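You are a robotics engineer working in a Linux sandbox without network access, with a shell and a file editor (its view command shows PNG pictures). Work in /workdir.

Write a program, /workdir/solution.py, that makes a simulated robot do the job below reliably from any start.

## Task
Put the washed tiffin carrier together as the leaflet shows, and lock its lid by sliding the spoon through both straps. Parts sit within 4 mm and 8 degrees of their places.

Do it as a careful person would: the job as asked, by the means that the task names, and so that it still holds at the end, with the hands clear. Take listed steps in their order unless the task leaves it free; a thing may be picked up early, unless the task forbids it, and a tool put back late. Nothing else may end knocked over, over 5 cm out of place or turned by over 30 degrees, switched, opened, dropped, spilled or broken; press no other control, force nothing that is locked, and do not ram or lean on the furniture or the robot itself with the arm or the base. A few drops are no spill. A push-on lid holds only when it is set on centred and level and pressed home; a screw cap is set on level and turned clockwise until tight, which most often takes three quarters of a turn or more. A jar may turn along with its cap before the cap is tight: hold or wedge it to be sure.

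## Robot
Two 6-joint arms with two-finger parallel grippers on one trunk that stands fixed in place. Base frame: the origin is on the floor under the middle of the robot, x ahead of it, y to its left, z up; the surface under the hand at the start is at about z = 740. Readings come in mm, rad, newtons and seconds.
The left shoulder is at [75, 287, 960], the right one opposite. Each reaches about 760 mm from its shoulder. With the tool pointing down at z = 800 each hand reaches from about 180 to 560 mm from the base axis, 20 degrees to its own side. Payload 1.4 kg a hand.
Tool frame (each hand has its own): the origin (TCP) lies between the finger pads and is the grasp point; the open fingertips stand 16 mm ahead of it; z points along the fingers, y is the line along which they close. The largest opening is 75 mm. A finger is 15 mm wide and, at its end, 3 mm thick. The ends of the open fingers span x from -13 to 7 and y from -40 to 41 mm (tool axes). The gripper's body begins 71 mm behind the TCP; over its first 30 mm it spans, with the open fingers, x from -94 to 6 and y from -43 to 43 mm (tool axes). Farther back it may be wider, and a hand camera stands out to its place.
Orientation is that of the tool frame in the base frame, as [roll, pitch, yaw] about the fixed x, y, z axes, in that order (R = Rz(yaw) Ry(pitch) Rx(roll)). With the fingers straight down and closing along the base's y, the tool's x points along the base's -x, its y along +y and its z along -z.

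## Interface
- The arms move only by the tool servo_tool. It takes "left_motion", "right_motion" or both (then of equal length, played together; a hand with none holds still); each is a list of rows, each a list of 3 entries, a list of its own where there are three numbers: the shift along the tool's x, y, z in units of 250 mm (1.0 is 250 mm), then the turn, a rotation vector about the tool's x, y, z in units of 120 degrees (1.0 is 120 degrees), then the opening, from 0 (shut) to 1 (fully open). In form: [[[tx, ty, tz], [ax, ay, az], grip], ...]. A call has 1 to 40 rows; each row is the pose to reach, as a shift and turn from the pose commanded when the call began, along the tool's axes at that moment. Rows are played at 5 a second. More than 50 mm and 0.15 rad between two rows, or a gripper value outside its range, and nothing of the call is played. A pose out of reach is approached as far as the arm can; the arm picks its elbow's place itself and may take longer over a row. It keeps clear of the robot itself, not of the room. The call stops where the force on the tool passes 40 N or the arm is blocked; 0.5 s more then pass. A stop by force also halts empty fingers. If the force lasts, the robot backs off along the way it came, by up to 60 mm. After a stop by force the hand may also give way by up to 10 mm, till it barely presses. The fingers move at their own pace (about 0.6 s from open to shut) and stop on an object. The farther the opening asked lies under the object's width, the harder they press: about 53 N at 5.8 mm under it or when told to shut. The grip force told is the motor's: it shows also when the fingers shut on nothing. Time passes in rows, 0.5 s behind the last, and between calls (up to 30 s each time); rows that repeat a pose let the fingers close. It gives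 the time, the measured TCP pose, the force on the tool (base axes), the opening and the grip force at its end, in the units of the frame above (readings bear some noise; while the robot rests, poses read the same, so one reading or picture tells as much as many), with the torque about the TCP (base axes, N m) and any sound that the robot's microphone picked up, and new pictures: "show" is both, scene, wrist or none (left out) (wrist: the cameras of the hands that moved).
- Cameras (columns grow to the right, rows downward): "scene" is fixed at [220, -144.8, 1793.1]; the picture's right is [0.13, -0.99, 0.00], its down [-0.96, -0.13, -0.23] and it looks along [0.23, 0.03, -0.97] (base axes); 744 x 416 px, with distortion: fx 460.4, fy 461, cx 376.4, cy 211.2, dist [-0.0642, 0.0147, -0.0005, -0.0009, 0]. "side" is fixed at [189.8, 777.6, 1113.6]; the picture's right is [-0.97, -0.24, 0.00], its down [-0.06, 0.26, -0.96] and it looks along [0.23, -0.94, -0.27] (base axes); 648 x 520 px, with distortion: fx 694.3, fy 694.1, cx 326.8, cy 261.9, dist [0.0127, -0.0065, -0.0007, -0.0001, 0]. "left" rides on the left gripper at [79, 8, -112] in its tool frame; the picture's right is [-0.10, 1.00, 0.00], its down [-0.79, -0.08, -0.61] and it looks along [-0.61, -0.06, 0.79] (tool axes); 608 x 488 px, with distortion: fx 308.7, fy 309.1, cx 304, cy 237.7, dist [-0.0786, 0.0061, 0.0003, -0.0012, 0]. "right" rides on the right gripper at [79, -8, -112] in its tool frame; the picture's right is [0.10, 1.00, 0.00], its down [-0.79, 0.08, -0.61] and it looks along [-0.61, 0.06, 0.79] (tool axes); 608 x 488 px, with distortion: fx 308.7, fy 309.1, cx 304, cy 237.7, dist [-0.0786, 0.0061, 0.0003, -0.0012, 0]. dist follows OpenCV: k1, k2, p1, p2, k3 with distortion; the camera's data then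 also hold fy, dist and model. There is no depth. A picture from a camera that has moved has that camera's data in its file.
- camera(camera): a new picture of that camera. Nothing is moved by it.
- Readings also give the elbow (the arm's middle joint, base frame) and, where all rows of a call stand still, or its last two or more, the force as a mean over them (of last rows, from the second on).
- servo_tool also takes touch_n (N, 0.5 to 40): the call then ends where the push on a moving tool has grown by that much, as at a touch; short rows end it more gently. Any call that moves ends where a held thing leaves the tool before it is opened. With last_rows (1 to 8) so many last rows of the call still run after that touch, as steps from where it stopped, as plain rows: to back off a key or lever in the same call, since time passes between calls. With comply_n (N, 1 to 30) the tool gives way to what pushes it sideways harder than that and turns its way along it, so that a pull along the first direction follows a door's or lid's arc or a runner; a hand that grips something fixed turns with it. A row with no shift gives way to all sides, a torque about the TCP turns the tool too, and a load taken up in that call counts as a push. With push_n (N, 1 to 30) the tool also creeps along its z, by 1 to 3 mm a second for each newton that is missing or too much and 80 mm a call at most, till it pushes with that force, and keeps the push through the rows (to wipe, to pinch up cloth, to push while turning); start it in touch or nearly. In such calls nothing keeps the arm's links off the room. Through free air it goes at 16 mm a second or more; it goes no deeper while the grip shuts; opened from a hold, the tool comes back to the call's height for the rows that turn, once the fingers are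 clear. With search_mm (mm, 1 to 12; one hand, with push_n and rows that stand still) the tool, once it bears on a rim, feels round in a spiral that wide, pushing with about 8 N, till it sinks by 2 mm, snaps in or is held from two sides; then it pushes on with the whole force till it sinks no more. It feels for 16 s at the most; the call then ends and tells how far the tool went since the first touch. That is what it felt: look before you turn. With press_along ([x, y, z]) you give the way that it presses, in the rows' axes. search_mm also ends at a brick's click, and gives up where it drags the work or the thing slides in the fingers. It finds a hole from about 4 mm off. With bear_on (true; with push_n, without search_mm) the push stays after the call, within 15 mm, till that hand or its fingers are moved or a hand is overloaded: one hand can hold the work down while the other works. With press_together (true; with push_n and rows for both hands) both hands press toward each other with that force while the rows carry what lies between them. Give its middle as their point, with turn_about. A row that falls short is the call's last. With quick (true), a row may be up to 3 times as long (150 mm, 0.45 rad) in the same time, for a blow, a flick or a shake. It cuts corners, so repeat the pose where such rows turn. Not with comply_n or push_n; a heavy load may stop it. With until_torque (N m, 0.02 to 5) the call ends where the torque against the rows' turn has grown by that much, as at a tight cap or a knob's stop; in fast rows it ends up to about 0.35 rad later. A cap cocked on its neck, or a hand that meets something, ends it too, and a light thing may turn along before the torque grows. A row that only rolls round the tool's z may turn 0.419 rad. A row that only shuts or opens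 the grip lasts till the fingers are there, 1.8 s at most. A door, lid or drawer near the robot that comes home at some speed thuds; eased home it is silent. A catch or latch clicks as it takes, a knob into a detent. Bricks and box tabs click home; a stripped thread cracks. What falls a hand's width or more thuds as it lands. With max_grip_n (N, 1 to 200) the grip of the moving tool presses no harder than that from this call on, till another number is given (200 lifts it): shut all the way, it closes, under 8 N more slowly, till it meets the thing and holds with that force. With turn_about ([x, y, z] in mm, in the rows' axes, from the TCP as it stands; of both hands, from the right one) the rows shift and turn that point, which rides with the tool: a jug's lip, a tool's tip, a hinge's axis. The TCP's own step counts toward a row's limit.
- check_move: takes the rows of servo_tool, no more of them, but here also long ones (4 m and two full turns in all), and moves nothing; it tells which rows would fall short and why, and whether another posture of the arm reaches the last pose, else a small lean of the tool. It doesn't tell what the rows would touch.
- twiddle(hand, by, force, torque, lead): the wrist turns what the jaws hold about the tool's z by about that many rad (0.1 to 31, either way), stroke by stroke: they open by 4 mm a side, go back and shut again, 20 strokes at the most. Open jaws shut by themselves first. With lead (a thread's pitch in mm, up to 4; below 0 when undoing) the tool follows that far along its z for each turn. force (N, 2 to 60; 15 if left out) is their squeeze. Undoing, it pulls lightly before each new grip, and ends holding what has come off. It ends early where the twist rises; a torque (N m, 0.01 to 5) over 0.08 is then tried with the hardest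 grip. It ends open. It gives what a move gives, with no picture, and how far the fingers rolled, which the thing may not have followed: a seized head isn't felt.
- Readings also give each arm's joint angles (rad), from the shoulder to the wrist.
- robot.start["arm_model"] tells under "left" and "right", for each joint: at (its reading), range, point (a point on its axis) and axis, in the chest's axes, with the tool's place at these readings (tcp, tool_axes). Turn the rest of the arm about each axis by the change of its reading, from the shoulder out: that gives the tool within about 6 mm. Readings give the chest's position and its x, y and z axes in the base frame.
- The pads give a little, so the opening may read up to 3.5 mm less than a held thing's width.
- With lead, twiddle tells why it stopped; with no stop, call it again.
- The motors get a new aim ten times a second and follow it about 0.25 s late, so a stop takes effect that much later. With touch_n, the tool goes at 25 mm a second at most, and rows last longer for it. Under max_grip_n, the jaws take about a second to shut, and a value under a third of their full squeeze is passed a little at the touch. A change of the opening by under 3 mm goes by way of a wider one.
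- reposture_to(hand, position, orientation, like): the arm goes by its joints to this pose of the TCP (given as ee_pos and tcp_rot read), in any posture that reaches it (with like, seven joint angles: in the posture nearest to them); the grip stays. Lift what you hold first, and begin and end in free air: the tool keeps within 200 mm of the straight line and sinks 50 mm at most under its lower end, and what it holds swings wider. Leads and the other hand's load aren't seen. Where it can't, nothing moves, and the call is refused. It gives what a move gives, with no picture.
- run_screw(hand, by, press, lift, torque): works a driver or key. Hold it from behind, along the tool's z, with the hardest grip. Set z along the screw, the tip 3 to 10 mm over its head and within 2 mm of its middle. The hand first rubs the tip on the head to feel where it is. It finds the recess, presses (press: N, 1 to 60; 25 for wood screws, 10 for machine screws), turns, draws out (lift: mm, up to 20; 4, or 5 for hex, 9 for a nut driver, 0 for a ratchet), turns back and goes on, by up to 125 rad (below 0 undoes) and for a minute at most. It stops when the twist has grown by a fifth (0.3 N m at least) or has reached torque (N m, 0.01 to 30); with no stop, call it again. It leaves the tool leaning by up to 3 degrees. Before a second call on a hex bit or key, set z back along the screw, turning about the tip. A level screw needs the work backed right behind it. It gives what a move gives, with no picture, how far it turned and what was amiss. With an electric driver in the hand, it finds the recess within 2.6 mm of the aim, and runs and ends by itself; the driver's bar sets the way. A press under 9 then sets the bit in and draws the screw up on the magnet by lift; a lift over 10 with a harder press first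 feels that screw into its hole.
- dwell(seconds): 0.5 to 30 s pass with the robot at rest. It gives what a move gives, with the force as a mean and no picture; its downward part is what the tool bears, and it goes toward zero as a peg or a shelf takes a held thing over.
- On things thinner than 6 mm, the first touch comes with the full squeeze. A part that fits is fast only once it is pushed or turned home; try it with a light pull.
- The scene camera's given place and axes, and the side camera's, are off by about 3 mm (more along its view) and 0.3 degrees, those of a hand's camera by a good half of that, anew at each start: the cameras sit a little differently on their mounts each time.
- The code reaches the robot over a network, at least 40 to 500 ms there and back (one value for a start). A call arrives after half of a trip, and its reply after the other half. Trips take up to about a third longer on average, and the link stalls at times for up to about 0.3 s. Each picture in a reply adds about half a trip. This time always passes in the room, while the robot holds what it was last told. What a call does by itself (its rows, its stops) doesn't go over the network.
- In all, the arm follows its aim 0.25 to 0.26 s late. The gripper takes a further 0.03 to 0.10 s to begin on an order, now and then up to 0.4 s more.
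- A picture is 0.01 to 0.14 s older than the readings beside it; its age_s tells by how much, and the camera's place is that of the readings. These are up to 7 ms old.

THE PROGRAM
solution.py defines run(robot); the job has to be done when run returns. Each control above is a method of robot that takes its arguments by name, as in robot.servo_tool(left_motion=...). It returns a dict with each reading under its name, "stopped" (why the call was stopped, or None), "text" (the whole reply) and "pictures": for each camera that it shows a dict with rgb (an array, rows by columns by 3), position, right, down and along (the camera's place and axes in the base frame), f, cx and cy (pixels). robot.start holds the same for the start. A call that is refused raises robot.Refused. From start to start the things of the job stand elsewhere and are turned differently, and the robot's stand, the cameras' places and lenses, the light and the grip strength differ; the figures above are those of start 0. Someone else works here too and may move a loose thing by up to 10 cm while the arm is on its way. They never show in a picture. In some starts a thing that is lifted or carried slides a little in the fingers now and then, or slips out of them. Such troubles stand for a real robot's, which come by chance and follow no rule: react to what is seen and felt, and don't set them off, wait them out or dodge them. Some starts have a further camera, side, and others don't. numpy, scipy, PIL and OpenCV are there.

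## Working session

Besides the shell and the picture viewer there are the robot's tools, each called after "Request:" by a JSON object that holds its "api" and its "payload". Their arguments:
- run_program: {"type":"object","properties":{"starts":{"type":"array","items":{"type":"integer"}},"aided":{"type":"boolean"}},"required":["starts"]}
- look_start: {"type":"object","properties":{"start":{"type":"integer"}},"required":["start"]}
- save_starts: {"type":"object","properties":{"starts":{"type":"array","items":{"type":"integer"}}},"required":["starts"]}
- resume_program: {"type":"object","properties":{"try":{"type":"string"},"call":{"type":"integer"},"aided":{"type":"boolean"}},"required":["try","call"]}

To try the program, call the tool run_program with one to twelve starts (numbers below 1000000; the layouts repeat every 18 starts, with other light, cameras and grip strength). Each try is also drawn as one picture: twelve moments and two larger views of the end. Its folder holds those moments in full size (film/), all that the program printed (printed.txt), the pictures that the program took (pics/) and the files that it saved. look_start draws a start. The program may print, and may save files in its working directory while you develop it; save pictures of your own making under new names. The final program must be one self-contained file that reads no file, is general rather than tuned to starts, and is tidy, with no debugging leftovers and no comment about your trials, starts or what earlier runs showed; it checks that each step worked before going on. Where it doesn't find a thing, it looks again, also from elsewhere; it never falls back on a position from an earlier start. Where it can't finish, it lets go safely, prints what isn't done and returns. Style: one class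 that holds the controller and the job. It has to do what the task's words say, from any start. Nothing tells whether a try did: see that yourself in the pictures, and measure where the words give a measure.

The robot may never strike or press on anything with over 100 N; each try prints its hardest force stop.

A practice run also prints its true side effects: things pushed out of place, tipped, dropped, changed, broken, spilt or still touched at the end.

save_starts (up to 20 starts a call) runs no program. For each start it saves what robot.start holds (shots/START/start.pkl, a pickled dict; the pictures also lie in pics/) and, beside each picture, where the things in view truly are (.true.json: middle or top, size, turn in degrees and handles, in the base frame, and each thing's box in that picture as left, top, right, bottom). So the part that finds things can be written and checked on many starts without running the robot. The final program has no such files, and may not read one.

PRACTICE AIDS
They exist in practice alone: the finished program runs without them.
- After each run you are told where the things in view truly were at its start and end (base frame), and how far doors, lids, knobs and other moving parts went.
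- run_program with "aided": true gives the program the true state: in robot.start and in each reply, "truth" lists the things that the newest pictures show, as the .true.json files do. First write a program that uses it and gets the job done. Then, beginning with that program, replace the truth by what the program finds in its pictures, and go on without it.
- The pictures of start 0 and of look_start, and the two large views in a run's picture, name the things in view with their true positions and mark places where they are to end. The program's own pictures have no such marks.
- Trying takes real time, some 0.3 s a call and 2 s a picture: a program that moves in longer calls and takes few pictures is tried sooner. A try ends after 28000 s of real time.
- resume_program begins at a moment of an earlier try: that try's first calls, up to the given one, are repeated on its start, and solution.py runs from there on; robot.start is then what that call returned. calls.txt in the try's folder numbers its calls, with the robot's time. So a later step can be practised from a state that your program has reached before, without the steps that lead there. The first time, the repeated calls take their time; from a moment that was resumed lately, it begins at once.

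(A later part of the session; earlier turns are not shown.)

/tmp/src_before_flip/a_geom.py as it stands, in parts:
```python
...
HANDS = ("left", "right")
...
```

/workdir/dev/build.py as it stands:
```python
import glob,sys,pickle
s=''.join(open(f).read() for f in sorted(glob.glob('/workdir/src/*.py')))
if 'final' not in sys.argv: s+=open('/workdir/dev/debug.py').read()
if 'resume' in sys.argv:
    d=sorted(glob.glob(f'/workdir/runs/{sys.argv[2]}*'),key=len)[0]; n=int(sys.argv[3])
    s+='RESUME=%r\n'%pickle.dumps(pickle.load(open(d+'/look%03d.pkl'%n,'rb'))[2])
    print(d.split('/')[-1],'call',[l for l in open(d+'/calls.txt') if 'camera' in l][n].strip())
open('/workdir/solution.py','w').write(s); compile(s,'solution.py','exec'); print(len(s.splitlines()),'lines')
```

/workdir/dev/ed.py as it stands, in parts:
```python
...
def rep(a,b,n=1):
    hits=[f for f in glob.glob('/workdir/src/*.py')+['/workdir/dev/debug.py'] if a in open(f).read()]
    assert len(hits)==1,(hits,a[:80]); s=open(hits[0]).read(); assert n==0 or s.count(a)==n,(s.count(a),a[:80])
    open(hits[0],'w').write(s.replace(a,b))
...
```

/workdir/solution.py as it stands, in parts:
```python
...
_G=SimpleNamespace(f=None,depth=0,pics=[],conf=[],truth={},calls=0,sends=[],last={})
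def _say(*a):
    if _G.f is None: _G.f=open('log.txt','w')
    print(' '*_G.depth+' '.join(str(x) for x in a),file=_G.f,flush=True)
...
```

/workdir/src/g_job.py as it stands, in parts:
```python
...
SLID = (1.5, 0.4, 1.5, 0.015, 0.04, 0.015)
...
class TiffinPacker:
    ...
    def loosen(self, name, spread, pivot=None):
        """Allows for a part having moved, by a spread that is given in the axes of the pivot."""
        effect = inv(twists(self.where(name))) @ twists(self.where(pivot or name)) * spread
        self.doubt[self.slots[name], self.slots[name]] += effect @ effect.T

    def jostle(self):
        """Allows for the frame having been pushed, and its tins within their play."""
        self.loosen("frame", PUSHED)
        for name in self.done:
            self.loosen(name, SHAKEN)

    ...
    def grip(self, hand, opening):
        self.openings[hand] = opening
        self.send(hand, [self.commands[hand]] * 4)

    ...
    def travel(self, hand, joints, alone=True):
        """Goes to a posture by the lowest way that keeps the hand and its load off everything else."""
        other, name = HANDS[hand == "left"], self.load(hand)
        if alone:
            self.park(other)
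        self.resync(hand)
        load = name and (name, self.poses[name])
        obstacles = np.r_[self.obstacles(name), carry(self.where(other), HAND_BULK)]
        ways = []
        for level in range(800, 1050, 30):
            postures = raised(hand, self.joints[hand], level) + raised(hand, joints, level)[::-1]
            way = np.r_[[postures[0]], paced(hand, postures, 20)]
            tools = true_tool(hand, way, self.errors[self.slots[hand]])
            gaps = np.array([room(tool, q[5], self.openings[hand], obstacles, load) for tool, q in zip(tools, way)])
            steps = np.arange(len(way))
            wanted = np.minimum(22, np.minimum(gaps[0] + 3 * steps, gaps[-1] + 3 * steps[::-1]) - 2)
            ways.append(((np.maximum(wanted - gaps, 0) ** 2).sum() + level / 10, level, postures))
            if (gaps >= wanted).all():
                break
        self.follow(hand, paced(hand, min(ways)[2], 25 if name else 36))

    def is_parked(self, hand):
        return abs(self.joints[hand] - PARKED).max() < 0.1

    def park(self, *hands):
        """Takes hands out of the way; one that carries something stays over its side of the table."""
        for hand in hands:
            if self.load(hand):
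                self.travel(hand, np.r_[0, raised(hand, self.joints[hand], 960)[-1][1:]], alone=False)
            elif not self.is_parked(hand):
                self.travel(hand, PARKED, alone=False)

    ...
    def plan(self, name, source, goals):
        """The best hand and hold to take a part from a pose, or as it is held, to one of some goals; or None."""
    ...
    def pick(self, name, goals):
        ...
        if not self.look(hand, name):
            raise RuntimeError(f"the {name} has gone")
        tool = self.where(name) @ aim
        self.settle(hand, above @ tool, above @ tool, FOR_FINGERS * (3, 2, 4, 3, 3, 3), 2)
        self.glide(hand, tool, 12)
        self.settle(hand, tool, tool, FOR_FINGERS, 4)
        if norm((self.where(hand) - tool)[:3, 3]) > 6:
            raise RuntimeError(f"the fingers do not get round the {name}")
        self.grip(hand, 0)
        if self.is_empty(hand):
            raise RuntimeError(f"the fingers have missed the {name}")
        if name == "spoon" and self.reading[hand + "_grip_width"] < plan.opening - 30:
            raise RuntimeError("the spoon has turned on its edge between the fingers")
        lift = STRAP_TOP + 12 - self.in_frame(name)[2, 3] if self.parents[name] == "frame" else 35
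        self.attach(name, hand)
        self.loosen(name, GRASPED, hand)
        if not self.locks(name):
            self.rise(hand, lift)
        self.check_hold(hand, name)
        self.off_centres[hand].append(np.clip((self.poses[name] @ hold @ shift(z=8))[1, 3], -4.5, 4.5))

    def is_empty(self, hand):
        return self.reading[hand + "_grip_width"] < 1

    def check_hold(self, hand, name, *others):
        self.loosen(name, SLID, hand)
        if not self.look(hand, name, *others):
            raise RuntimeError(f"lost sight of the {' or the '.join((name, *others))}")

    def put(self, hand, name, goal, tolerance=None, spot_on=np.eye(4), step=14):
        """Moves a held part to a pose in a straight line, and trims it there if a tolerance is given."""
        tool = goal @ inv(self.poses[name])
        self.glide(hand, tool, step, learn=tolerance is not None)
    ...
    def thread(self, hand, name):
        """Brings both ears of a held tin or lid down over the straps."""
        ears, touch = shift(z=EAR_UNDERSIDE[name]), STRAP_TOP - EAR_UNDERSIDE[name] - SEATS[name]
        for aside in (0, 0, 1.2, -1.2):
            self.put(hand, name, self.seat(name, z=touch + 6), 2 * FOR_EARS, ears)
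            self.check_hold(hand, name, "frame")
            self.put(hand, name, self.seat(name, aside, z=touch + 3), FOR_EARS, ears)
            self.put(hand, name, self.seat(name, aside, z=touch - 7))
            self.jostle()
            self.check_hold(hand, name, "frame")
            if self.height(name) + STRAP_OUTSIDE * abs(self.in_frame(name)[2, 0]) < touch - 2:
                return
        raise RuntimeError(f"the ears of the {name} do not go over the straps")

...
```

View /workdir/runs/055_start338/film.png

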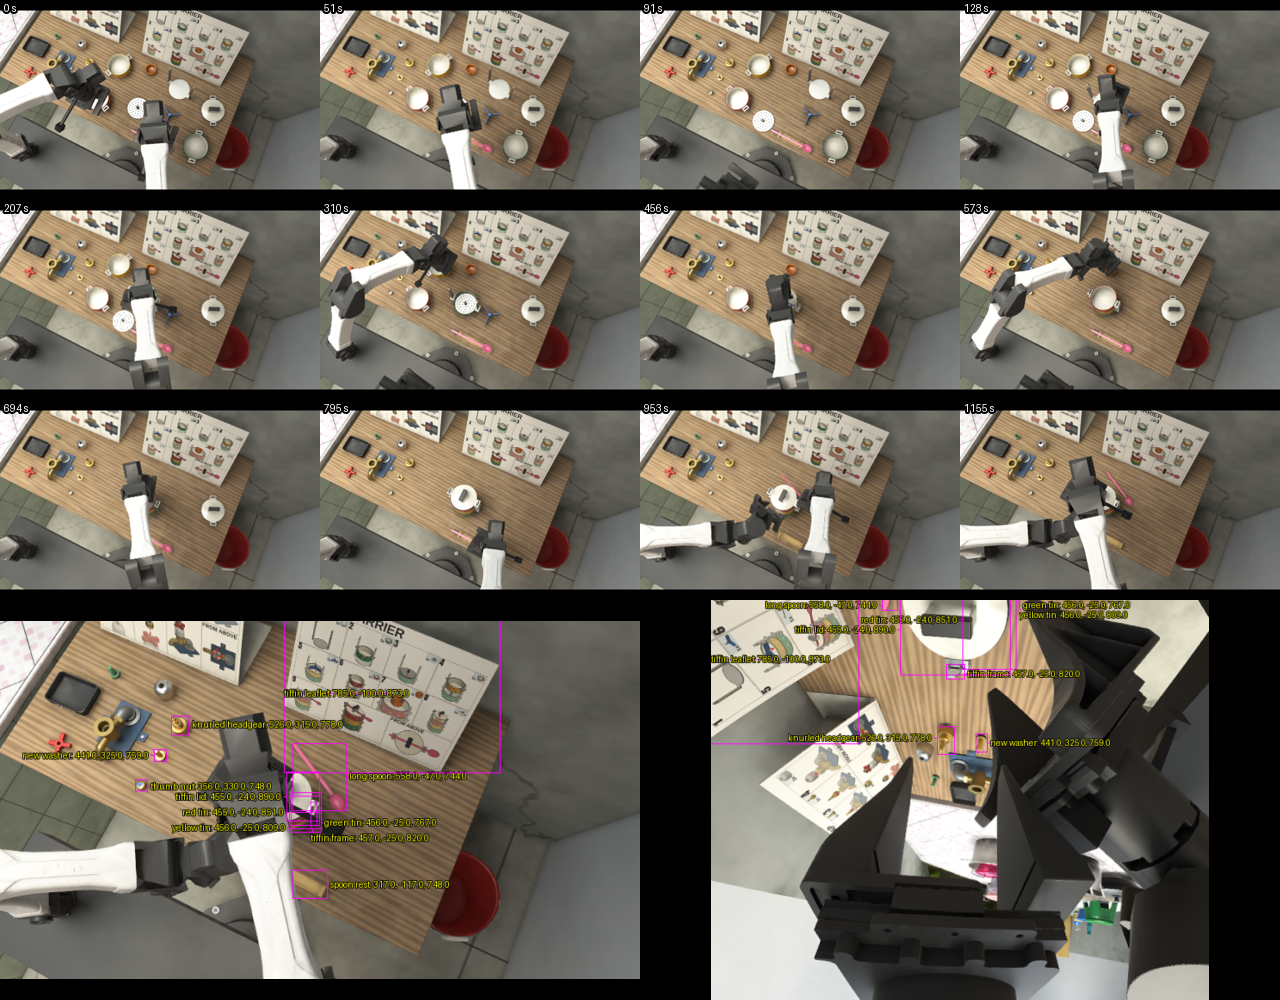

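```bash
cd /workdir && awk '/STOP dropped/{f=1} f' runs/055_start338/log.txt | grep -v "FAIL *$" | cut -c1-250 | tail -50 | head -36; echo; for r in 337 340; do awk '/STOP dropped/{f=1} f' runs/055_start$r/log.txt | cut -c1-170 | head -48; echo; done
```

```text
> recover c499 t1084
 grip left 75.0 -> 74.9 0.1
 grip left 75.0 -> 74.9 0.0
 REACH ['left hand out of reach, approached as far as the arm can: row 1 (row 1: the arm would meet the other arm; short by 23.0 mm and 0.035 rad)']
 grip right 52 -> 51.8 0.1
 grip right 52 -> 51.8 0.1
 REACH ['right hand out of reach, approached as far as the arm can: row 1 (row 1: the arm would meet the other arm; short by 7.0 mm and 0.035 rad)']
 grip left 75.0 -> 74.9 0.1
 REACH ['left hand out of reach, approached as far as the arm can: row 1 (row 1: the arm would meet the other arm; short by 23.0 mm and 0.017 rad)']
 !! the left hand did not get there: the robot is in its own way
> recover c507 t1095
 grip left 75.0 -> 74.9 0.0
 grip left 75.0 -> 74.9 0.1
 REACH ['left hand out of reach, approached as far as the arm can: row 1 (row 1: the arm would meet the other arm; short by 21.0 mm and 0.035 rad)']
 grip right 52 -> 51.8 0.0
 grip right 52 -> 51.8 0.1
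 REACH ['left hand out of reach, approached as far as the arm can: row 1 (row 1: the arm would meet the other arm; short by 16.0 mm and 0.017 rad)']
 !! the left hand did not get there: the robot is in its own way
> recover c514 t1106
 grip left 75.0 -> 74.9 0.0
 grip left 75.0 -> 74.9 0.0
 REACH ['left hand out of reach, approached as far as the arm can: row 1 (row 1: the arm would meet the other arm; short by 21.0 mm and 0.035 rad)']
 grip right 52 -> 52.2 0.1
 grip right 52 -> 52.2 0.0
 REACH ['left hand out of reach, approached as far as the arm can: row 1 (row 1: the arm would meet the other arm; short by 14.0 mm and 0.017 rad)']
 !! the left hand did not get there: the robot is in its own way
> recover c521 t1117
 grip left 75.0 -> 74.9 0.1
 grip left 75.0 -> 74.9 0.1
 REACH ['left hand out of reach, approached as far as the arm can: row 1 (row 1: the arm would meet the other arm; short by 22.0 mm and 0.035 rad)']
 grip right 52 -> 52.2 0.0
 grip right 52 -> 52.2 0.1
 REACH ['left hand out of reach, approached as far as the arm can: row 1 (row 1: the arm would meet the other arm; short by 16.0 mm and 0.017 rad)']
 !! the left hand did not get there: the robot is in its own way
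> recover c528 t1128
 grip left 75.0 -> 74.9 0.0

 STOP dropped spoon [442.4 135.6 971.8][-43.6 -110.2 95.3]
 !! dropped spoon
> recover c420 t931
 grip right 0 -> 0.0 42.1
 grip right 52 -> 51.3 0.0
 fit#96 scene OK fra:170/77/82 spo?57/13/10
 > find spoon c426 t946
  > search scene  spoon c428 t948
   fit#97 scene OK fra:173/77/82 spo?57/13/10
   fit#97 scene OK spo:57/84/81
> install spoon c428 t948
 > pick spoon  c428 t948
  plan spoon None 0.0s
  plan spoon 15.8 left [98 0 15] tilt 30 [456 184 741] 0.1s
  fit#98 left OK spo:25/65/65
  fit#98 left OK spo:25/75/75
  fit#98 left OK spo:29/84/84
  fit#99 scene OK fra:171/77/83
  fit#100 left OK spo:33/73/71
  settle [1.9 1.0 -1.1][0.1 0.0 0.4]
  settle [-0.4 1.9 -4.5][-0.3 0.4 0.0] x4 [-1.4 1.9 -2.9][0.3 0.3 -0.2]
  grip left 0 -> 0.0 40.7
  !! the fingers have missed the spoon
> recover c442 t982
 grip left 0 -> 0.0 40.6
 grip left 48 -> 48.1 0.0
 fit#101 scene OK fra:171/78/83 spo:58/77/72
> install spoon c448 t998
 > pick spoon  c448 t998
  plan spoon None 0.0s
  plan spoon 17.6 left [98 0 15] tilt 30 [456 184 741] 0.1s
  fit#102 left OK spo:25/52/52
  fit#102 left OK spo:25/53/53
  fit#102 left OK spo:27/83/83
  fit#103 scene OK fra:170/77/83
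  fit#104 left OK spo:32/62/60
  settle [-2.7 -0.9 -0.1][0.3 -0.6 0.5]
  settle [-6.1 -0.4 -1.7][0.1 -0.8 -0.2] x4 [-2.6 0.2 -1.1][0.7 -0.0 -0.5]
  grip left 0 -> 0.0 44.4
  !! the fingers have missed the spoon
> recover c462 t1031
 grip left 0 -> 0.0 44.4
 grip left 48 -> 47.6 0.0
 fit#105 scene OK fra:168/78/83 spo:58/70/60
> install spoon c468 t1046
 > pick spoon  c468 t1046
  plan spoon None 0.0s
  plan spoon 17.5 left [8 0 15] tilt 10 [456 184 741] 0.1s

 STOP dropped spoon [403.5 148.0 969.9][-50.2 -99.3 91.7]
 !! dropped spoon
> recover c328 t650
 grip right 0 -> 0.0 45.7
 grip right 52 -> 51.5 0.1
 fit#83 scene OK fra:163/76/81 spo?52/26/24
 > find spoon c334 t665
  > search scene  spoon c336 t666
   fit#84 scene OK fra:163/77/81 spo?52/27/23
   fit#84 scene OK spo:58/87/87
> install spoon c336 t666
 > pick spoon  c336 t666
  plan spoon None 0.0s
  plan spoon 16.8 left [22 -0 15] tilt 10 [404 268 741] 0.1s
  fit#85 left OK spo:44/88/88
  fit#86 scene OK fra:167/77/81 spo:15/88/88
  fit#87 left OK spo:45/88/88
  settle [-0.1 -0.7 0.8][-0.0 -0.0 0.0]
  settle [-0.3 -2.7 0.3][0.1 -0.0 -0.1] x2 [0.1 -0.6 0.0][-0.2 0.1 0.2]
  grip left 0 -> 7.6 59.1
  fit#88 left OK spo:18/88/88
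     spoon hold [22.8 -1.0 15.1] lean 1.8 tilt 2
 plan spoon None 0.0s
 plan spoon 10.2 left [23 -1 15] tilt 10 [404 268 741] 0.0s
 > set_down spoon  c351 t697
  fit#89 left OK spo:18/87/88
     spoon hold [22.8 -0.6 15.4] lean 1.3 tilt 1
  fit#90 scene OK fra:168/77/81
  settle [-0.6 0.1 0.2][0.2 -0.1 0.2]
  put [0.4 0.9 -0.5][0.1 0.0 -0.1] F [-0.8, 0.6, -0.3]
  grip left 24 -> 23.7 0.1
  fit#91 left OK spo:44/88/88
> install spoon c363 t724
 > pick spoon  c363 t724
  plan spoon 5.2 right [108 -0 15] tilt 30 [423 -21 880] 0.0s
  fit#92 right OK spo:69/88/88
  fit#93 scene OK fra:162/79/81 spo:19/87/87
  fit#94 right OK spo:61/88/88
  settle [-2.1 1.2 -2.2][-0.0 -0.3 0.2]
  settle [-2.0 -0.2 -1.6][0.1 -0.4 0.1] x1 [-1.1 -0.4 -1.0][0.2 -0.3 0.4]
  grip right 0 -> 0.0 45.3
  !! the fingers have missed the spoon
> recover c375 t747
 grip right 0 -> 0.0 44.9
 grip right 48 -> 48.3 0.1
 JUMP spoon [394.0, 253.0, 743.0] -120.0 -> [406.0, 283.0, 743.0] -116.0 1
 fit#95 scene OK fra:164/77/78 spo?56/42/35
 > find spoon c381 t760
```

```bash
cd /workdir && awk '/STOP dropped/{f=1} f' runs/055_start338/log.txt | grep -v "FAIL *$" | cut -c1-250 | grep -n "" | sed -n 60,100p;  awk '/STOP dropped/{f=1} f' runs/055_start340/log.txt | cut -c1-170 | sed -n 48,130p; cat src/f_plan.py | sed -n 1,75p
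```

```text
60:  fit#111 left OK fra:101/81/81 spo:29/47/42
61:     spoon hold [113.3 -3.7 -12.1] lean 3.5 rel [13.7 4.0 4.9][2.6 2.0 -1.4] frame [468.3 -29.4 739.9] TRUE [5.8 59.5 -5.5] yaw -30 tilt 85
62:  fit#111 left FAIL fra:112/81/81 spo?15/21/21
63:  fit#111 left FAIL fra:109/80/80 spo?39/26/37
64:  fit#111 left FAIL fra:111/80/81 spo?28/25/25
65:  fit#111 left FAIL fra:112/80/80 spo?32/26/26
66:  settle [6.0 5.5 1.7][1.1 -0.8 -0.9] x8 [3.1 3.8 -2.5][0.0 0.3 0.1]
67:  fit#112 right FAIL spo?12/16/16
68:  fit#113 left FAIL fra:98/80/81 spo?36/33/39
69:  fit#113 left FAIL fra:97/80/80 spo?41/31/35
70:  fit#113 left FAIL fra:94/81/81 spo?41/32/39
71:  fit#113 left OK fra:113/81/80 spo?14/41/41
72:     spoon hold [113.2 -3.6 -5.7] lean 3.2 rel [3.9 4.1 -18.7][0.4 -3.3 0.5] frame [466.9 -29.0 739.8] TRUE [-2.6 66.4 -12.5] yaw -33 tilt 83
73:  fit#113 left FAIL fra:112/80/80 spo?25/29/29
74:  fit#113 left FAIL fra:112/80/79 spo?24/25/25
75:  fit#113 left FAIL fra:111/80/80 spo?33/33/33
76:  settle [0.6 -2.3 -0.2][-1.1 0.3 -0.3]
77:  fit#114 right FAIL spo?19/15/15
78:  fit#114 right FAIL spo?20/23/23
79:  fit#115 left FAIL fra:103/81/81 spo?49/35/15
80:  fit#115 left OK fra:104/81/81 spo?31/56/29
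81:     spoon hold [109.9 -4.5 -11.3] lean 6.5 rel [4.7 -4.1 13.2][5.4 3.5 0.5] frame [466.7 -28.6 739.7] TRUE [-7.0 55.8 4.5] yaw -31 tilt 88
82:  fit#115 left OK fra:103/81/81 spo?33/46/30
83:     spoon hold [110.4 -4.0 -14.6] lean 3.7 rel [4.4 4.3 14.1][-2.6 2.5 -3.1] frame [466.7 -28.6 739.7] TRUE [-7.0 55.8 4.5] yaw -31 tilt 88
84:  fit#115 left OK fra:109/80/80 spo?23/42/42
85:     spoon hold [113.3 -3.9 2.7] lean 6.8 rel [1.1 -7.4 -19.2][-3.9 -5.7 2.2] frame [466.9 -28.8 739.8] TRUE [-7.0 55.8 4.5] yaw -31 tilt 88
86:  fit#115 left FAIL fra:109/80/80 spo?30/34/34
87:  fit#115 left FAIL fra:109/80/80 spo?33/30/30
88:  fit#115 left FAIL fra:110/80/80 spo?40/33/33
89:  settle [-5.2 3.0 11.6][1.7 1.3 0.5] x8 [-5.4 5.6 8.7][2.1 1.2 0.2]
90:  fit#116 right FAIL spo?12/22/22
91:  fit#116 right FAIL spo?21/19/19
92:  fit#117 left FAIL fra:108/80/81 spo?42/42/18
93:  fit#117 left FAIL fra:108/80/81 spo?44/40/19
94:  fit#117 left OK fra:109/80/81 spo:37/50/43
95:     spoon hold [101.2 -4.4 -16.1] lean 2.0 rel [2.8 3.8 12.1][1.8 -0.0 1.2] frame [467.1 -28.8 739.8] TRUE [-18.2 64.5 1.5] yaw -30 tilt 90
96:  fit#117 left FAIL fra:108/80/81 spo?41/42/14
97:  fit#117 left FAIL fra:111/79/79 spo?18/29/29
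98:  fit#117 left FAIL fra:110/79/80 spo?34/27/27
99:  fit#117 left FAIL fra:109/79/80 spo?34/32/32
100: grip right 52 -> 52.2 0.1
 > find spoon c381 t760
  > search scene  spoon c383 t762
   fit#96 scene OK fra:164/77/79 spo?56/42/37
   fit#96 scene OK spo:56/87/87
> install spoon c383 t762
 > pick spoon  c383 t762
  plan spoon 6.7 right [108 -0 15] tilt 30 [423 -22 880] 0.0s
  fit#97 right OK spo:64/88/88
  fit#98 scene OK fra:165/77/78 spo:15/86/86
  fit#99 right OK spo:61/88/87
  settle [-1.9 0.7 0.3][-0.0 -0.3 -0.0]
  settle [-1.0 0.4 -0.5][0.0 -0.2 -0.0]
  grip right 0 -> 0.0 45.1
  !! the fingers have missed the spoon
> recover c393 t780
 grip right 0 -> 0.0 45.6
 grip right 48 -> 48.3 0.2
 JUMP spoon [406.0, 283.0, 743.0] -116.0 -> [428.0, 336.0, 743.0] -115.0 1
 fit#100 scene OK fra:166/77/79 spo?56/52/38
 > find spoon c399 t793
  > search scene  spoon c401 t795
   fit#101 scene OK fra:166/78/81 spo:56/52/39
   fit#101 scene OK spo:57/88/88
> install spoon c401 t795
 > pick spoon  c401 t795
  plan spoon None 0.0s
  plan spoon 17.0 left [108 -0 15] tilt 30 [428 204 741] 0.0s
  fit#102 left OK spo:60/88/88
  fit#103 scene OK fra:170/77/77
  fit#104 left OK spo:65/87/86
  settle [0.3 -2.2 -0.5][0.2 0.2 -0.3] x1 [0.4 -0.5 -0.5][-0.2 -0.0 -0.1]
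  settle [0.5 0.6 0.2][-0.1 0.1 0.2]
  grip left 0 -> 30.8 58.8
  fit#105 left OK spo:50/80/74
     spoon hold [108.1 -1.0 14.9] lean 0.7 tilt 1
 plan spoon None 0.0s
 plan spoon 11.3 left [108 -1 15] tilt 30 [428 204 741] 0.0s
 > set_down spoon  c415 t820
  fit#106 left OK spo:50/79/74
     spoon hold [108.4 -1.0 14.9] lean 1.3 tilt 1
  fit#107 scene OK fra:169/78/81 spo:29/85/85
  settle [-0.5 -2.2 -0.7][-0.1 0.1 0.2] x1 [-1.1 -0.6 0.5][-0.0 0.4 -0.0]
  put [-1.8 0.7 1.8][0.2 0.3 0.1] F [-0.6, 0.9, 1.1]
  grip left 48 -> 47.8 0.1
  fit#108 left OK spo:59/88/88
> install spoon c427 t843
 > pick spoon  c427 t843
  plan spoon 5.9 right [108 -0 15] tilt 30 [423 -22 880] 0.0s
  fit#109 right OK spo:70/88/88
  fit#110 scene OK fra:169/78/81 spo:31/86/85
  fit#111 right OK spo:61/88/87
  settle [0.6 1.6 0.0][-0.2 0.1 -0.0]
  settle [-0.3 0.6 -0.3][-0.1 -0.0 0.1]
  grip right 0 -> 30.8 59.3
  STOP at [429.3 203.6 771.0][-1.6 -0.8 -149.9]
  !! the right hand did not get there: stopped in row 10 (right hand): the held thing left the tool; the commanded pose is now the measured one
> recover c439 t868
 grip right 0 -> 0.0 45.1
 grip right 48 -> 47.6 0.0
 grip right 48 -> 47.6 0.1
 JUMP spoon [411.0, 198.0, 743.0] -150.0 -> [411.0, 217.0, 743.0] -155.0 1
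 fit#112 scene OK fra:168/77/79 spo:56/48/44
> install spoon c446 t882
 > pick spoon  c446 t882
  plan spoon 1.8 right [106 -0 7] tilt 30 [423 -22 880] 0.1s
  fit#113 right FAIL spo?76/28/20
  fit#113 right OK spo:59/87/87
  plan spoon 1.8 right [106 -0 7] tilt 30 [423 -22 880] 0.1s
  fit#114 right OK spo:62/88/88
  fit#115 scene OK fra:167/77/82 spo:32/87/86
  fit#116 right OK spo:61/87/86
  settle [2.5 0.4 0.0][0.2 0.3 -0.1]
  settle [-0.3 -1.1 -4.8][0.3 0.6 -0.4] x4 [0.8 -0.1 -5.0][0.0 0.1 -0.4]
  grip right 0 -> 30.8 58.7
  fit#117 right OK spo:50/79/75
     spoon hold [107.9 1.7 10.1] lean 1.8 tilt 1
 plan spoon 0.0 right [108 2 10] tilt 31 [423 -22 880] 0.0s
 > slide right spoon c466 t916
  fit#118 right OK spo:50/76/75
     spoon hold [106.6 1.8 10.9] lean 0.5 rel [171.2 1.2 12.2][-0.4 -0.1 -0.6] frame [422.6 -22.1 739.8] TRUE [170.0 1.4 10.5] yaw -1 tilt 0
  fit#119 left OK fra:138/82/82 spo:57/83/79
     spoon hold [108.4 2.1 11.9] lean 1.1 rel [168.8 1.3 10.9][1.2 -0.1 -0.5] frame [422.6 -22.5 739.8] TRUE [170.0 1.4 10.5] yaw -1 tilt 0
  settle [-0.5 1.5 -5.8][-0.3 0.0 -0.1] x2 [0.9 -0.4 -0.4][-0.7 -0.6 0.5]
# ---------------------------------------------------------------- grasps and room

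TINS, INSERTS = ("green", "yellow", "red"), ("rack", "divider", "cup")
ORDER = ("green", "rack", "yellow", "divider", "red", "cup", "lid", "spoon")
SEATS = dict(zip(ORDER, (3.9, 11.2, 46.0, 53.6, 87.6, 94.9, 128.7, 140.2)))  # heights in the frame
STRAP_TOP, STRAP_OUTSIDE, STRAP_INSIDE = 161.0, 65.0, 62.1
EAR_UNDERSIDE = {"green": 35.7, "yellow": 35.7, "red": 35.7, "lid": 6.4}
SPOON_TIP, SLOT_PLAY, REST_HEIGHT = 81.5, 1.9, 16.0
SPOON_START = SPOON_TIP + STRAP_OUTSIDE + 22
FACE_DOWN = shift(z=2.8) @ turn(y=0.013) @ turn(x=np.pi)  # the spoon's pose, from that when it lies face up
CORES = dict(zip(("frame", *ORDER), (40, 45, 40, 45, 10, 45, 18, 45, 0)))  # no other part stands within this radius


def outline(shape):
    """Points on a shape's edges, some 6 mm apart."""
    points = shape.edges.reshape(-1, 3)
    return points[np.unique((points // 6).astype(int), axis=0, return_index=True)[1]]


OUTLINES = {name: outline(shape) for name, shape in SHAPES.items()}
SIZES = {name: SimpleNamespace(low=points.min(0), high=points.max(0), radius=norm(points[:, :2], axis=1).max())
         for name, points in OUTLINES.items()}
SPOON_REST = outline(mesh([box(-42, 79, -14, 14, -16, 3, WOOD)]))
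HAND_BULK = np.array(list(itertools.product((-105, -55, 0, 55, 105), (-55, 0, 55), (-220, -160, -100)))
                     + list(itertools.product((-60, 0), (-55, 0, 55), (-50, 10))))
FINGERTIPS = np.array(list(itertools.product((-2, 6), (-20, 20), [16])))
TRUNK = np.array([(x, y, z) for x, z in ((60, 860), (105, 860), (150, 860), (150, 833)) for y in range(-460, 461, 12)]
                 + [ROOT[hand] + point for hand in HANDS for z in range(-80, 21, 25) for point in rings([48], z)])
WEIGHTS = dict(zip(("frame", *ORDER), (2.7, 1.1, 0.5, 1.1, 0.2, 1.1, 0.1, 0.9, 0.2)))  # N


def on_table(name, x, y, yaw):
    return shift(x, y, TABLE) @ turn(z=yaw) @ (shift(z=1.4) @ turn(y=-0.016) if name == "spoon" else np.eye(4))


def hover(name):
    """How far over its hold on a part the fingertips are clear of it."""
    return 75 if name == "frame" else 30


def grasps(name):
    """The ways to hold a part: the tool's pose on it, the opening to come with, and how much each is disliked."""
    found = []

    def add(place, headings, opening, cost=0.0, tilts=(*range(0, 49, 8), 52, 56, 60), best=24, leans=(0,)):
        for heading, tilt, lean in itertools.product(headings, tilts, leans):
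            fingers = shift(0.15 * tilt - 9) @ pointing(0, tilt * DEG)
            hold = pose(place) @ turn(z=heading * DEG) @ turn(x=lean * DEG) @ fingers
            found.append((hold, opening, cost + ((tilt - best) / 20) ** 2 + (lean / 5) ** 2))

    if name in TINS:
        for side, off in itertools.product((90, 270), range(-60, 61, 10)):
            add(rings([53.8], 41, [side + off])[0], (side + off - 90, side + off + 90), 24, (off / 30) ** 2)
    elif name == "frame":
        for side in (0, 180):
            strap = rings([63.5], 107, [side])[0]
            add(strap, (-90, 90), 36)
            add(strap, (side + 180,), 44, 1.5, range(8, 40, 8), 16)
            add(strap, (side,), 44, 1.5, (8, 16), 16)
    elif name == "rack":
        add((0, 0, 28), range(0, 360, 15), 34)
    elif name == "divider":
        for arm in (0, 120, 240):
            add(rings([27], 26, [arm])[0], (arm,), 20, best=16)
            add(rings([33], 26, [arm])[0], (arm + 180,), 20, 2, best=16)
    elif name == "cup":
        add((0, 0, 26), range(0, 360, 15), 63, best=18)
        for side in range(0, 360, 20):
            add(rings([24], 25, [side])[0], (side - 90, side + 90), 20, 3)
    elif name == "lid":
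        add((0, 0, 39), (-90, 90), 40)
        add((0, 0, 39), (0, 180), 68, 0.7)
    else:
        for opening, cost in ((52, 0), (46, 0.7), (41, 2)):
            add((101, 0, 7), (180,), opening, cost, (12, 21, 30, 36), 30, range(-12, 13, 4))
```

```bash
cd /workdir && cp -r src /tmp/src_ctx9_a && cat dev/ed.py && python3 - <<'E'
exec(open('dev/ed.py').read())
rep('''        if alone:
            self.park(other)
''','''        if alone and not self.is_parked(other):
            self.park(*HANDS)
''')
rep('''        self.grip(hand, 0)
        if self.is_empty(hand):
            raise RuntimeError(f"the fingers have missed the {name}")
        if name == "spoon" and self.reading[hand + "_grip_width"] < plan.opening - 30:
            raise RuntimeError("the spoon has turned on its edge between the fingers")
''','''        self.grip(hand, 0)
        self.check_grip(hand, name)
''')
rep('''        return self.reading[hand + "_grip_width"] < 1

''','''        return self.reading[hand + "_grip_width"] < 1

    def check_grip(self, hand, name):
        """Makes sure by their opening that the fingers hold a part, and the spoon by its sides."""
        if self.is_empty(hand):
            raise RuntimeError(f"the fingers do not hold the {name}")
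        if name == "spoon" and self.reading[hand + "_grip_width"] < self.clear_opening - 30:
            raise RuntimeError("the spoon has turned on its edge between the fingers")

''')
rep('''        if self.is_empty(hand):
            raise RuntimeError(f"the fingers have missed the {name}")
        self.grip(give.hand, give.opening)
''','''        self.check_grip(hand, name)
        self.grip(give.hand, give.opening)
''')
rep('''        self.jostle()
        self.loosen("spoon", SLID, hand)
''','''        self.check_grip(hand, "spoon")
        self.jostle()
        self.loosen("spoon", SLID, hand)
''')
E
diff -r /tmp/src_ctx9_a src; awk '/STOP dropped/{f=1} f' runs/055_start338/log.txt | grep -v "FAIL" | cut -c1-250 | grep -n "" | awk '/grip right 52/{f=1} f' | head -14
```

```text
import glob
def rep(a,b,n=1):
    hits=[f for f in glob.glob('/workdir/src/*.py')+['/workdir/dev/debug.py'] if a in open(f).read()]
    assert len(hits)==1,(hits,a[:80]); s=open(hits[0]).read(); assert n==0 or s.count(a)==n,(s.count(a),a[:80])
    open(hits[0],'w').write(s.replace(a,b))
def redef(name,new):
    """replace a function or method by name"""
    import re
    for f in glob.glob('/workdir/src/*.py'):
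        s=open(f).read(); m=re.search(r'^( *)def %s\(.*\n(?:(?:\1 .*)?\n)*'%name,s,re.M)
        if m:
            open(f,'w').write(s[:m.start()]+(new.strip('\n')+('\n\n' if m.group(1) and not s[m.end():].startswith('def ') else '\n\n\n') if new else '')+s[m.end():]); return
    assert 0,name
diff -r /tmp/src_ctx9_a/g_job.py src/g_job.py
490,491c490,491
<         if alone:
<             self.park(other)
---
>         if alone and not self.is_parked(other):
>             self.park(*HANDS)
669,672c669
<         if self.is_empty(hand):
<             raise RuntimeError(f"the fingers have missed the {name}")
<         if name == "spoon" and self.reading[hand + "_grip_width"] < plan.opening - 30:
<             raise RuntimeError("the spoon has turned on its edge between the fingers")
---
>         self.check_grip(hand, name)
683a681,687
>     def check_grip(self, hand, name):
>         """Makes sure by their opening that the fingers hold a part, and the spoon by its sides."""
>         if self.is_empty(hand):
>             raise RuntimeError(f"the fingers do not hold the {name}")
>         if name == "spoon" and self.reading[hand + "_grip_width"] < self.clear_opening - 30:
>             raise RuntimeError("the spoon has turned on its edge between the fingers")
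> 
740,741c744
<         if self.is_empty(hand):
<             raise RuntimeError(f"the fingers have missed the {name}")
---
>         self.check_grip(hand, name)
822a826
>         self.check_grip(hand, "spoon")
58: grip right 52 -> 52.2 0.1
59:> install spoon c483 t1056
60: > inspect spoon c483 t1056
61:  REACH ['right hand out of reach, approached as far as the arm can: row 10 (row 10: the arm would meet the other arm; short by 5.0 mm and 0.0 rad)']
62:  !! the right hand did not get there: the robot is in its own way
63:> recover c484 t1061
64: grip left 75.0 -> 74.9 0.0
65: grip left 75.0 -> 74.9 0.0
66: REACH ['left hand out of reach, approached as far as the arm can: row 1 (row 1: the arm would meet the other arm; short by 19.0 mm and 0.035 rad)']
67: grip right 52 -> 52.2 0.0
68: grip right 52 -> 52.2 0.0
69: REACH ['right hand out of reach, approached as far as the arm can: row 1 (row 1: the arm would meet the other arm; short by 26.0 mm and 0.105 rad)']
70: REACH ['left hand out of reach, approached as far as the arm can: row 1 (row 1: the arm would meet the other arm; short by 18.0 mm and 0.017 rad)']
71: !! the left hand did not get there: the robot is in its own way
```

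```bash
cd /workdir && cat > dev/doubt.py <<'E'

# ======== development: disbelieve the spoon's first checks, to exercise the second look and the regrasp
_E=TiffinPacker
class TiffinPacker(_E):
    def sits(self,n):
        if n=='spoon':
            _G.k=getattr(_G,'k',0)+1
            if _G.k<3: _say('!! disbelieve'); return False
        return _E.sits(self,n)
E
python3 dev/build.py resume 053_start331 88 && cat dev/doubt.py >> solution.py
```

```text
053_start331 call 362 820.0 s camera
1915 lines
```

Request:
{"api": "resume_program", "payload": {"try": "053_start331", "call": 362, "aided": true}}

```text
start 331: the program ran to its end; ended at 1057 s after 99 calls; force stops 0; side effects: none; picture: runs/056_start331/film.png
truly, at the start (base frame, mm): tiffin frame middle [542.0, -80.0, 820.0], turned -91.0 degrees; green tin middle [338.0, -406.0, 763.0], turned 143.0 degrees; yellow tin middle [500.0, 149.0, 763.0], turned -96.0 degrees; red tin middle [335.0, 141.0, 763.0], turned 122.0 degrees; rice rack middle [420.0, -128.0, 755.0], turned -90.0 degrees; divider middle [359.0, -249.0, 755.0], turned -91.0 degrees; sauce cup middle [509.0, -244.0, 754.0], turned -124.0 degrees; tiffin lid middle [539.0, -381.0, 762.0], turned -6.0 degrees; long spoon middle [269.0, -119.0, 757.0], turned -95.0 degrees; spoon rest middle [269.0, -116.0, 748.0], turned -95.0 degrees; thumb nut middle [306.0, 280.0, 748.0], turned -90.0 degrees; new washer middle [391.0, 275.0, 759.0], turned -90.0 degrees; knurled headgear middle [476.0, 265.0, 778.0], turned -90.0 degrees; tiffin leaflet middle [735.0, -150.0, 873.0], turned -90.0 degrees
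truly, at the end (base frame, mm): tiffin frame middle [422.0, 0.0, 820.0], turned -90.0 degrees; green tin middle [423.0, -1.0, 767.0], turned -90.0 degrees; yellow tin middle [421.0, 1.0, 809.0], turned -90.0 degrees; red tin middle [423.0, 0.0, 851.0], turned 90.0 degrees; tiffin lid middle [423.0, 1.0, 890.0], turned 90.0 degrees; long spoon middle [422.0, -22.0, 881.0], turned -89.0 degrees; spoon rest middle [269.0, -116.0, 748.0], turned -95.0 degrees; cross handle middle [311.0, 525.0, 746.0], turned -75.0 degrees; thumb nut middle [306.0, 280.0, 748.0], turned -90.0 degrees; scrap tray middle [441.0, 565.0, 753.0], turned -88.0 degrees
```

```bash
cd /workdir && grep -v "fit#\|settle" runs/056_start331/log.txt | cut -c1-170 | tail -32; cat runs/056_start331/printed.txt; grep -c REACH runs/056_start331/log.txt
```

```text
     spoon hold [105.9 -0.7 5.9] lean 1.7 rel [158.8 1.7 2.9][1.7 0.2 0.6] frame [422.1 -1.5 739.9] TRUE [160.0 2.0 2.5] yaw 0 tilt 0
     spoon hold [105.9 -0.7 6.2] lean 0.5 rel [140.0 -0.9 2.2][-0.5 -0.1 -0.7] frame [421.1 -0.5 739.9] TRUE [140.0 0.0 2.5] yaw 0 tilt 2
     spoon hold [105.7 -0.7 5.9] lean 0.5 rel [139.7 -0.5 2.1][0.3 -0.4 -0.4] frame [421.6 -1.2 739.9] TRUE [140.0 0.0 2.5] yaw 0 tilt 2
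     spoon hold [105.7 -0.7 6.4] lean 0.4 rel [33.4 0.6 3.1][-0.3 0.3 -0.0] frame [421.9 0.2 739.8] TRUE [32.0 1.0 2.5] yaw 0 tilt 2
     spoon hold [106.4 -0.6 6.9] lean 0.2 rel [32.2 0.6 2.1][0.1 0.0 -0.0] frame [422.0 -0.5 739.8] TRUE [32.0 1.0 2.5] yaw 0 tilt 2
     spoon hold [106.4 -0.7 7.0] lean 0.7 rel [10.7 -0.4 2.2][0.5 -0.4 -0.2] frame [422.2 -1.1 739.8] TRUE [11.0 0.0 2.5] yaw 0 tilt 2
     spoon hold [106.6 -0.7 6.6] lean 1.4 rel [11.0 -0.4 1.9][1.1 -0.8 -0.1] frame [422.3 -0.5 739.8] TRUE [11.0 0.0 2.5] yaw 0 tilt 2
     spoon hold [106.3 -0.8 6.8] lean 0.5 rel [0.9 -0.0 2.7][-0.0 0.5 -0.0] frame [422.1 -0.6 739.8] TRUE [1.0 0.0 2.5] yaw 0 tilt 2
     spoon hold [106.4 -0.8 6.6] lean 0.7 rel [0.5 0.1 1.9][0.7 -0.0 -0.0] frame [421.9 -1.0 739.8] TRUE [1.0 0.0 2.5] yaw 0 tilt 2
 grip right 52 -> 52.3 0.2
    spoon rel [0.6 -0.5 0.5][0.8 0.1 0.3] frame [421.6 -0.9 739.8] TRUE [1.0 0.0 0.5] yaw 0 tilt 0
    spoon rel [0.7 -0.3 0.4][0.7 0.0 0.1] frame [422.0 -1.1 739.8] TRUE [1.0 0.0 0.5] yaw 0 tilt 0
 !! disbelieve
> install spoon c65 t969
 > inspect spoon c65 t969
     spoon rel [-0.0 -0.5 0.3][0.9 -0.0 -0.2] frame [422.0 -1.1 739.8] TRUE [1.0 0.0 0.5] yaw 0 tilt 0
     spoon rel [0.8 0.4 -0.4][0.2 -0.1 -0.0] frame [422.4 -1.4 739.8] TRUE [1.0 0.0 0.5] yaw 0 tilt 0
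  !! disbelieve
 > pick spoon  c74 t1001
  plan spoon 0.0 right [106 -0 7] tilt 30 [422 -1 880] 0.1s
     spoon rel [0.7 -0.4 0.5][0.0 0.1 0.2] frame [422.4 -1.4 739.8] TRUE [1.0 0.0 0.5] yaw 0 tilt 0
     spoon rel [0.5 -0.2 0.4][-0.0 0.0 0.0] frame [422.5 -1.3 739.8] TRUE [1.0 0.0 0.5] yaw 0 tilt 0
  grip right 0 -> 31.2 50.0
     spoon hold [105.3 -0.9 8.6] lean 0.7 rel [0.4 -0.1 1.0][0.6 0.3 0.5] frame [422.5 -1.3 739.8] TRUE [1.0 -0.4 0.5] yaw 1 tilt 0
 plan spoon 0.0 right [105 -1 9] tilt 30 [422 -1 880] 0.0s
 > slide right spoon c86 t1023
     spoon hold [105.2 -1.0 8.6] lean 1.3 rel [0.2 -0.0 1.5][1.1 0.6 0.5] frame [422.4 -1.4 739.8] TRUE [1.0 -0.4 0.5] yaw 1 tilt 0
     spoon hold [104.7 -0.9 8.5] lean 2.1 rel [0.6 -0.0 0.4][2.1 -0.0 0.5] frame [422.4 -1.5 739.8] TRUE [1.0 -0.4 0.5] yaw 1 tilt 0
 grip right 52 -> 52.3 0.1
    spoon rel [0.6 -0.0 0.3][1.4 -0.1 0.7] frame [422.1 -1.6 739.8] TRUE [1.0 -0.4 0.5] yaw 1 tilt 0
    spoon rel [0.5 -0.1 0.3][1.3 -0.2 0.4] frame [422.1 -1.5 739.8] TRUE [1.0 -0.4 0.5] yaw 1 tilt 0
END t 1056.5 cpu 15 pics 28 ['green', 'rack', 'yellow', 'divider', 'red', 'cup', 'lid', 'spoon']
0
```

```bash
cd /workdir && for d in runs/0[2-5]*; do if grep -q "left the tool" $d/printed.txt 2>/dev/null && ! grep -q "dropped" $d/printed.txt; then echo "$d $(grep -c 'left the tool' $d/printed.txt) $(grep Stopped $d/printed.txt | cut -c1-70) | $(grep -A12 'left the tool' $d/log.txt 2>/dev/null| grep JUMP | head -2 | awk '{print $2, $NF, $(NF-2)}' | tr '\n' ';')"; fi; done; echo; for r in $(ls runs | cut -c1-3 | sort -u | tail -30); do echo -n "$r: $(ls -d runs/$r* | wc -l)/$(grep -l Stopped runs/$r*/printed.txt 2>/dev/null | wc -l)  "; done
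```

```text
runs/021_start5 1 Stopped: the spoon could not be put in its place. Not done: spoon. | 
runs/027_start15 1  | 
runs/027_start2 1  | 
runs/032_start22 1  | cup 0 754.0];
runs/033_start37 1 Stopped: the green could not be put in its place. Not done: green, rac | yellow 0 763.0];red 0 763.0];
runs/034_start42 1  | 
runs/035_start108 1  | 
runs/036_start61 1  | 
runs/047_start201 2 Stopped: the spoon could not be put in its place. Not done: spoon. | 
runs/047_start225 1  | 
runs/047_start230 1  | 
runs/048_start306 2  | 
runs/049_start319 1  | 

023: 1/0  024: 1/1  025: 1/0  026: 1/0  027: 9/1  028: 1/0  029: 4/1  030: 2/0  031: 1/0  032: 8/0  033: 10/1  034: 8/1  035: 10/0  036: 12/0  037: 10/4  038: 1/0  039: 12/1  042: 10/0  043: 5/1  044: 10/0  047: 10/1  048: 12/0  049: 12/0  050: 1/0  051: 8/0  052: 1/0  053: 8/4  054: 1/0  055: 8/1  056: 1/0  
```

```bash
cd /workdir && python3 dev/build.py final && awk 'length>120' solution.py; python3 -m pyflakes solution.py 2>&1 | head; grep -n "open(\|pickle\|truth\|print(" solution.py; head -30 solution.py; cp solution.py dev/final_v2.py; md5sum solution.py
```

```text
1815 lines
python3.13: No module named pyflakes
775:def footprint(points):
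1154:            hidden |= footprint(eye[:3, 3] + (points - eye[:3, 3]) * (TABLE - eye[2, 3]) / (points[:, 2:] - eye[2, 3]))
1162:            workplace = footprint(np.concatenate([self.points_of(name) for name in SHAPES]))
1169:        self.bare, self.clutter = clear & ~footprint(self.rest), np.r_[clutter(clear), self.rest]
1408:                free &= ~footprint(self.points_of(name))
1711:        in_way = {name: ndimage.distance_transform_edt(~footprint(self.points_of(name)), CELL) < 76 for name in efforts}
1788:                print(f"Trying again: {trouble}.")
1811:            print(f"Stopped: {trouble}. Not done: {', '.join(name for name in ORDER if name not in self.done)}.")
"""Puts the tiffin carrier together and locks its lid with the spoon.

The parts are found by their colours, and placed exactly by fitting the edges of their shapes to the pictures. The same
fit tells how far the arms are from their readings. The frame is stood where both arms reach, and is filled in the
leaflet's order; each part is looked at in the fingers and again in its seat. Lengths are in mm, poses are 4 x 4.
"""
import contextlib
import functools
import itertools
from types import SimpleNamespace

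import cv2
import numpy as np
from scipy import ndimage
from scipy.spatial.transform import Rotation

inv = np.linalg.inv
norm = np.linalg.norm
DEG = np.pi / 180
TABLE = 740.0
HANDS = ("left", "right")


# ---------------------------------------------------------------- poses

def rotation(vector):
    return cv2.Rodrigues(np.array(vector, float))[0]


def rotvec(matrix):
faaf161642ea0ea273d2ca49312ccc27  solution.py
```

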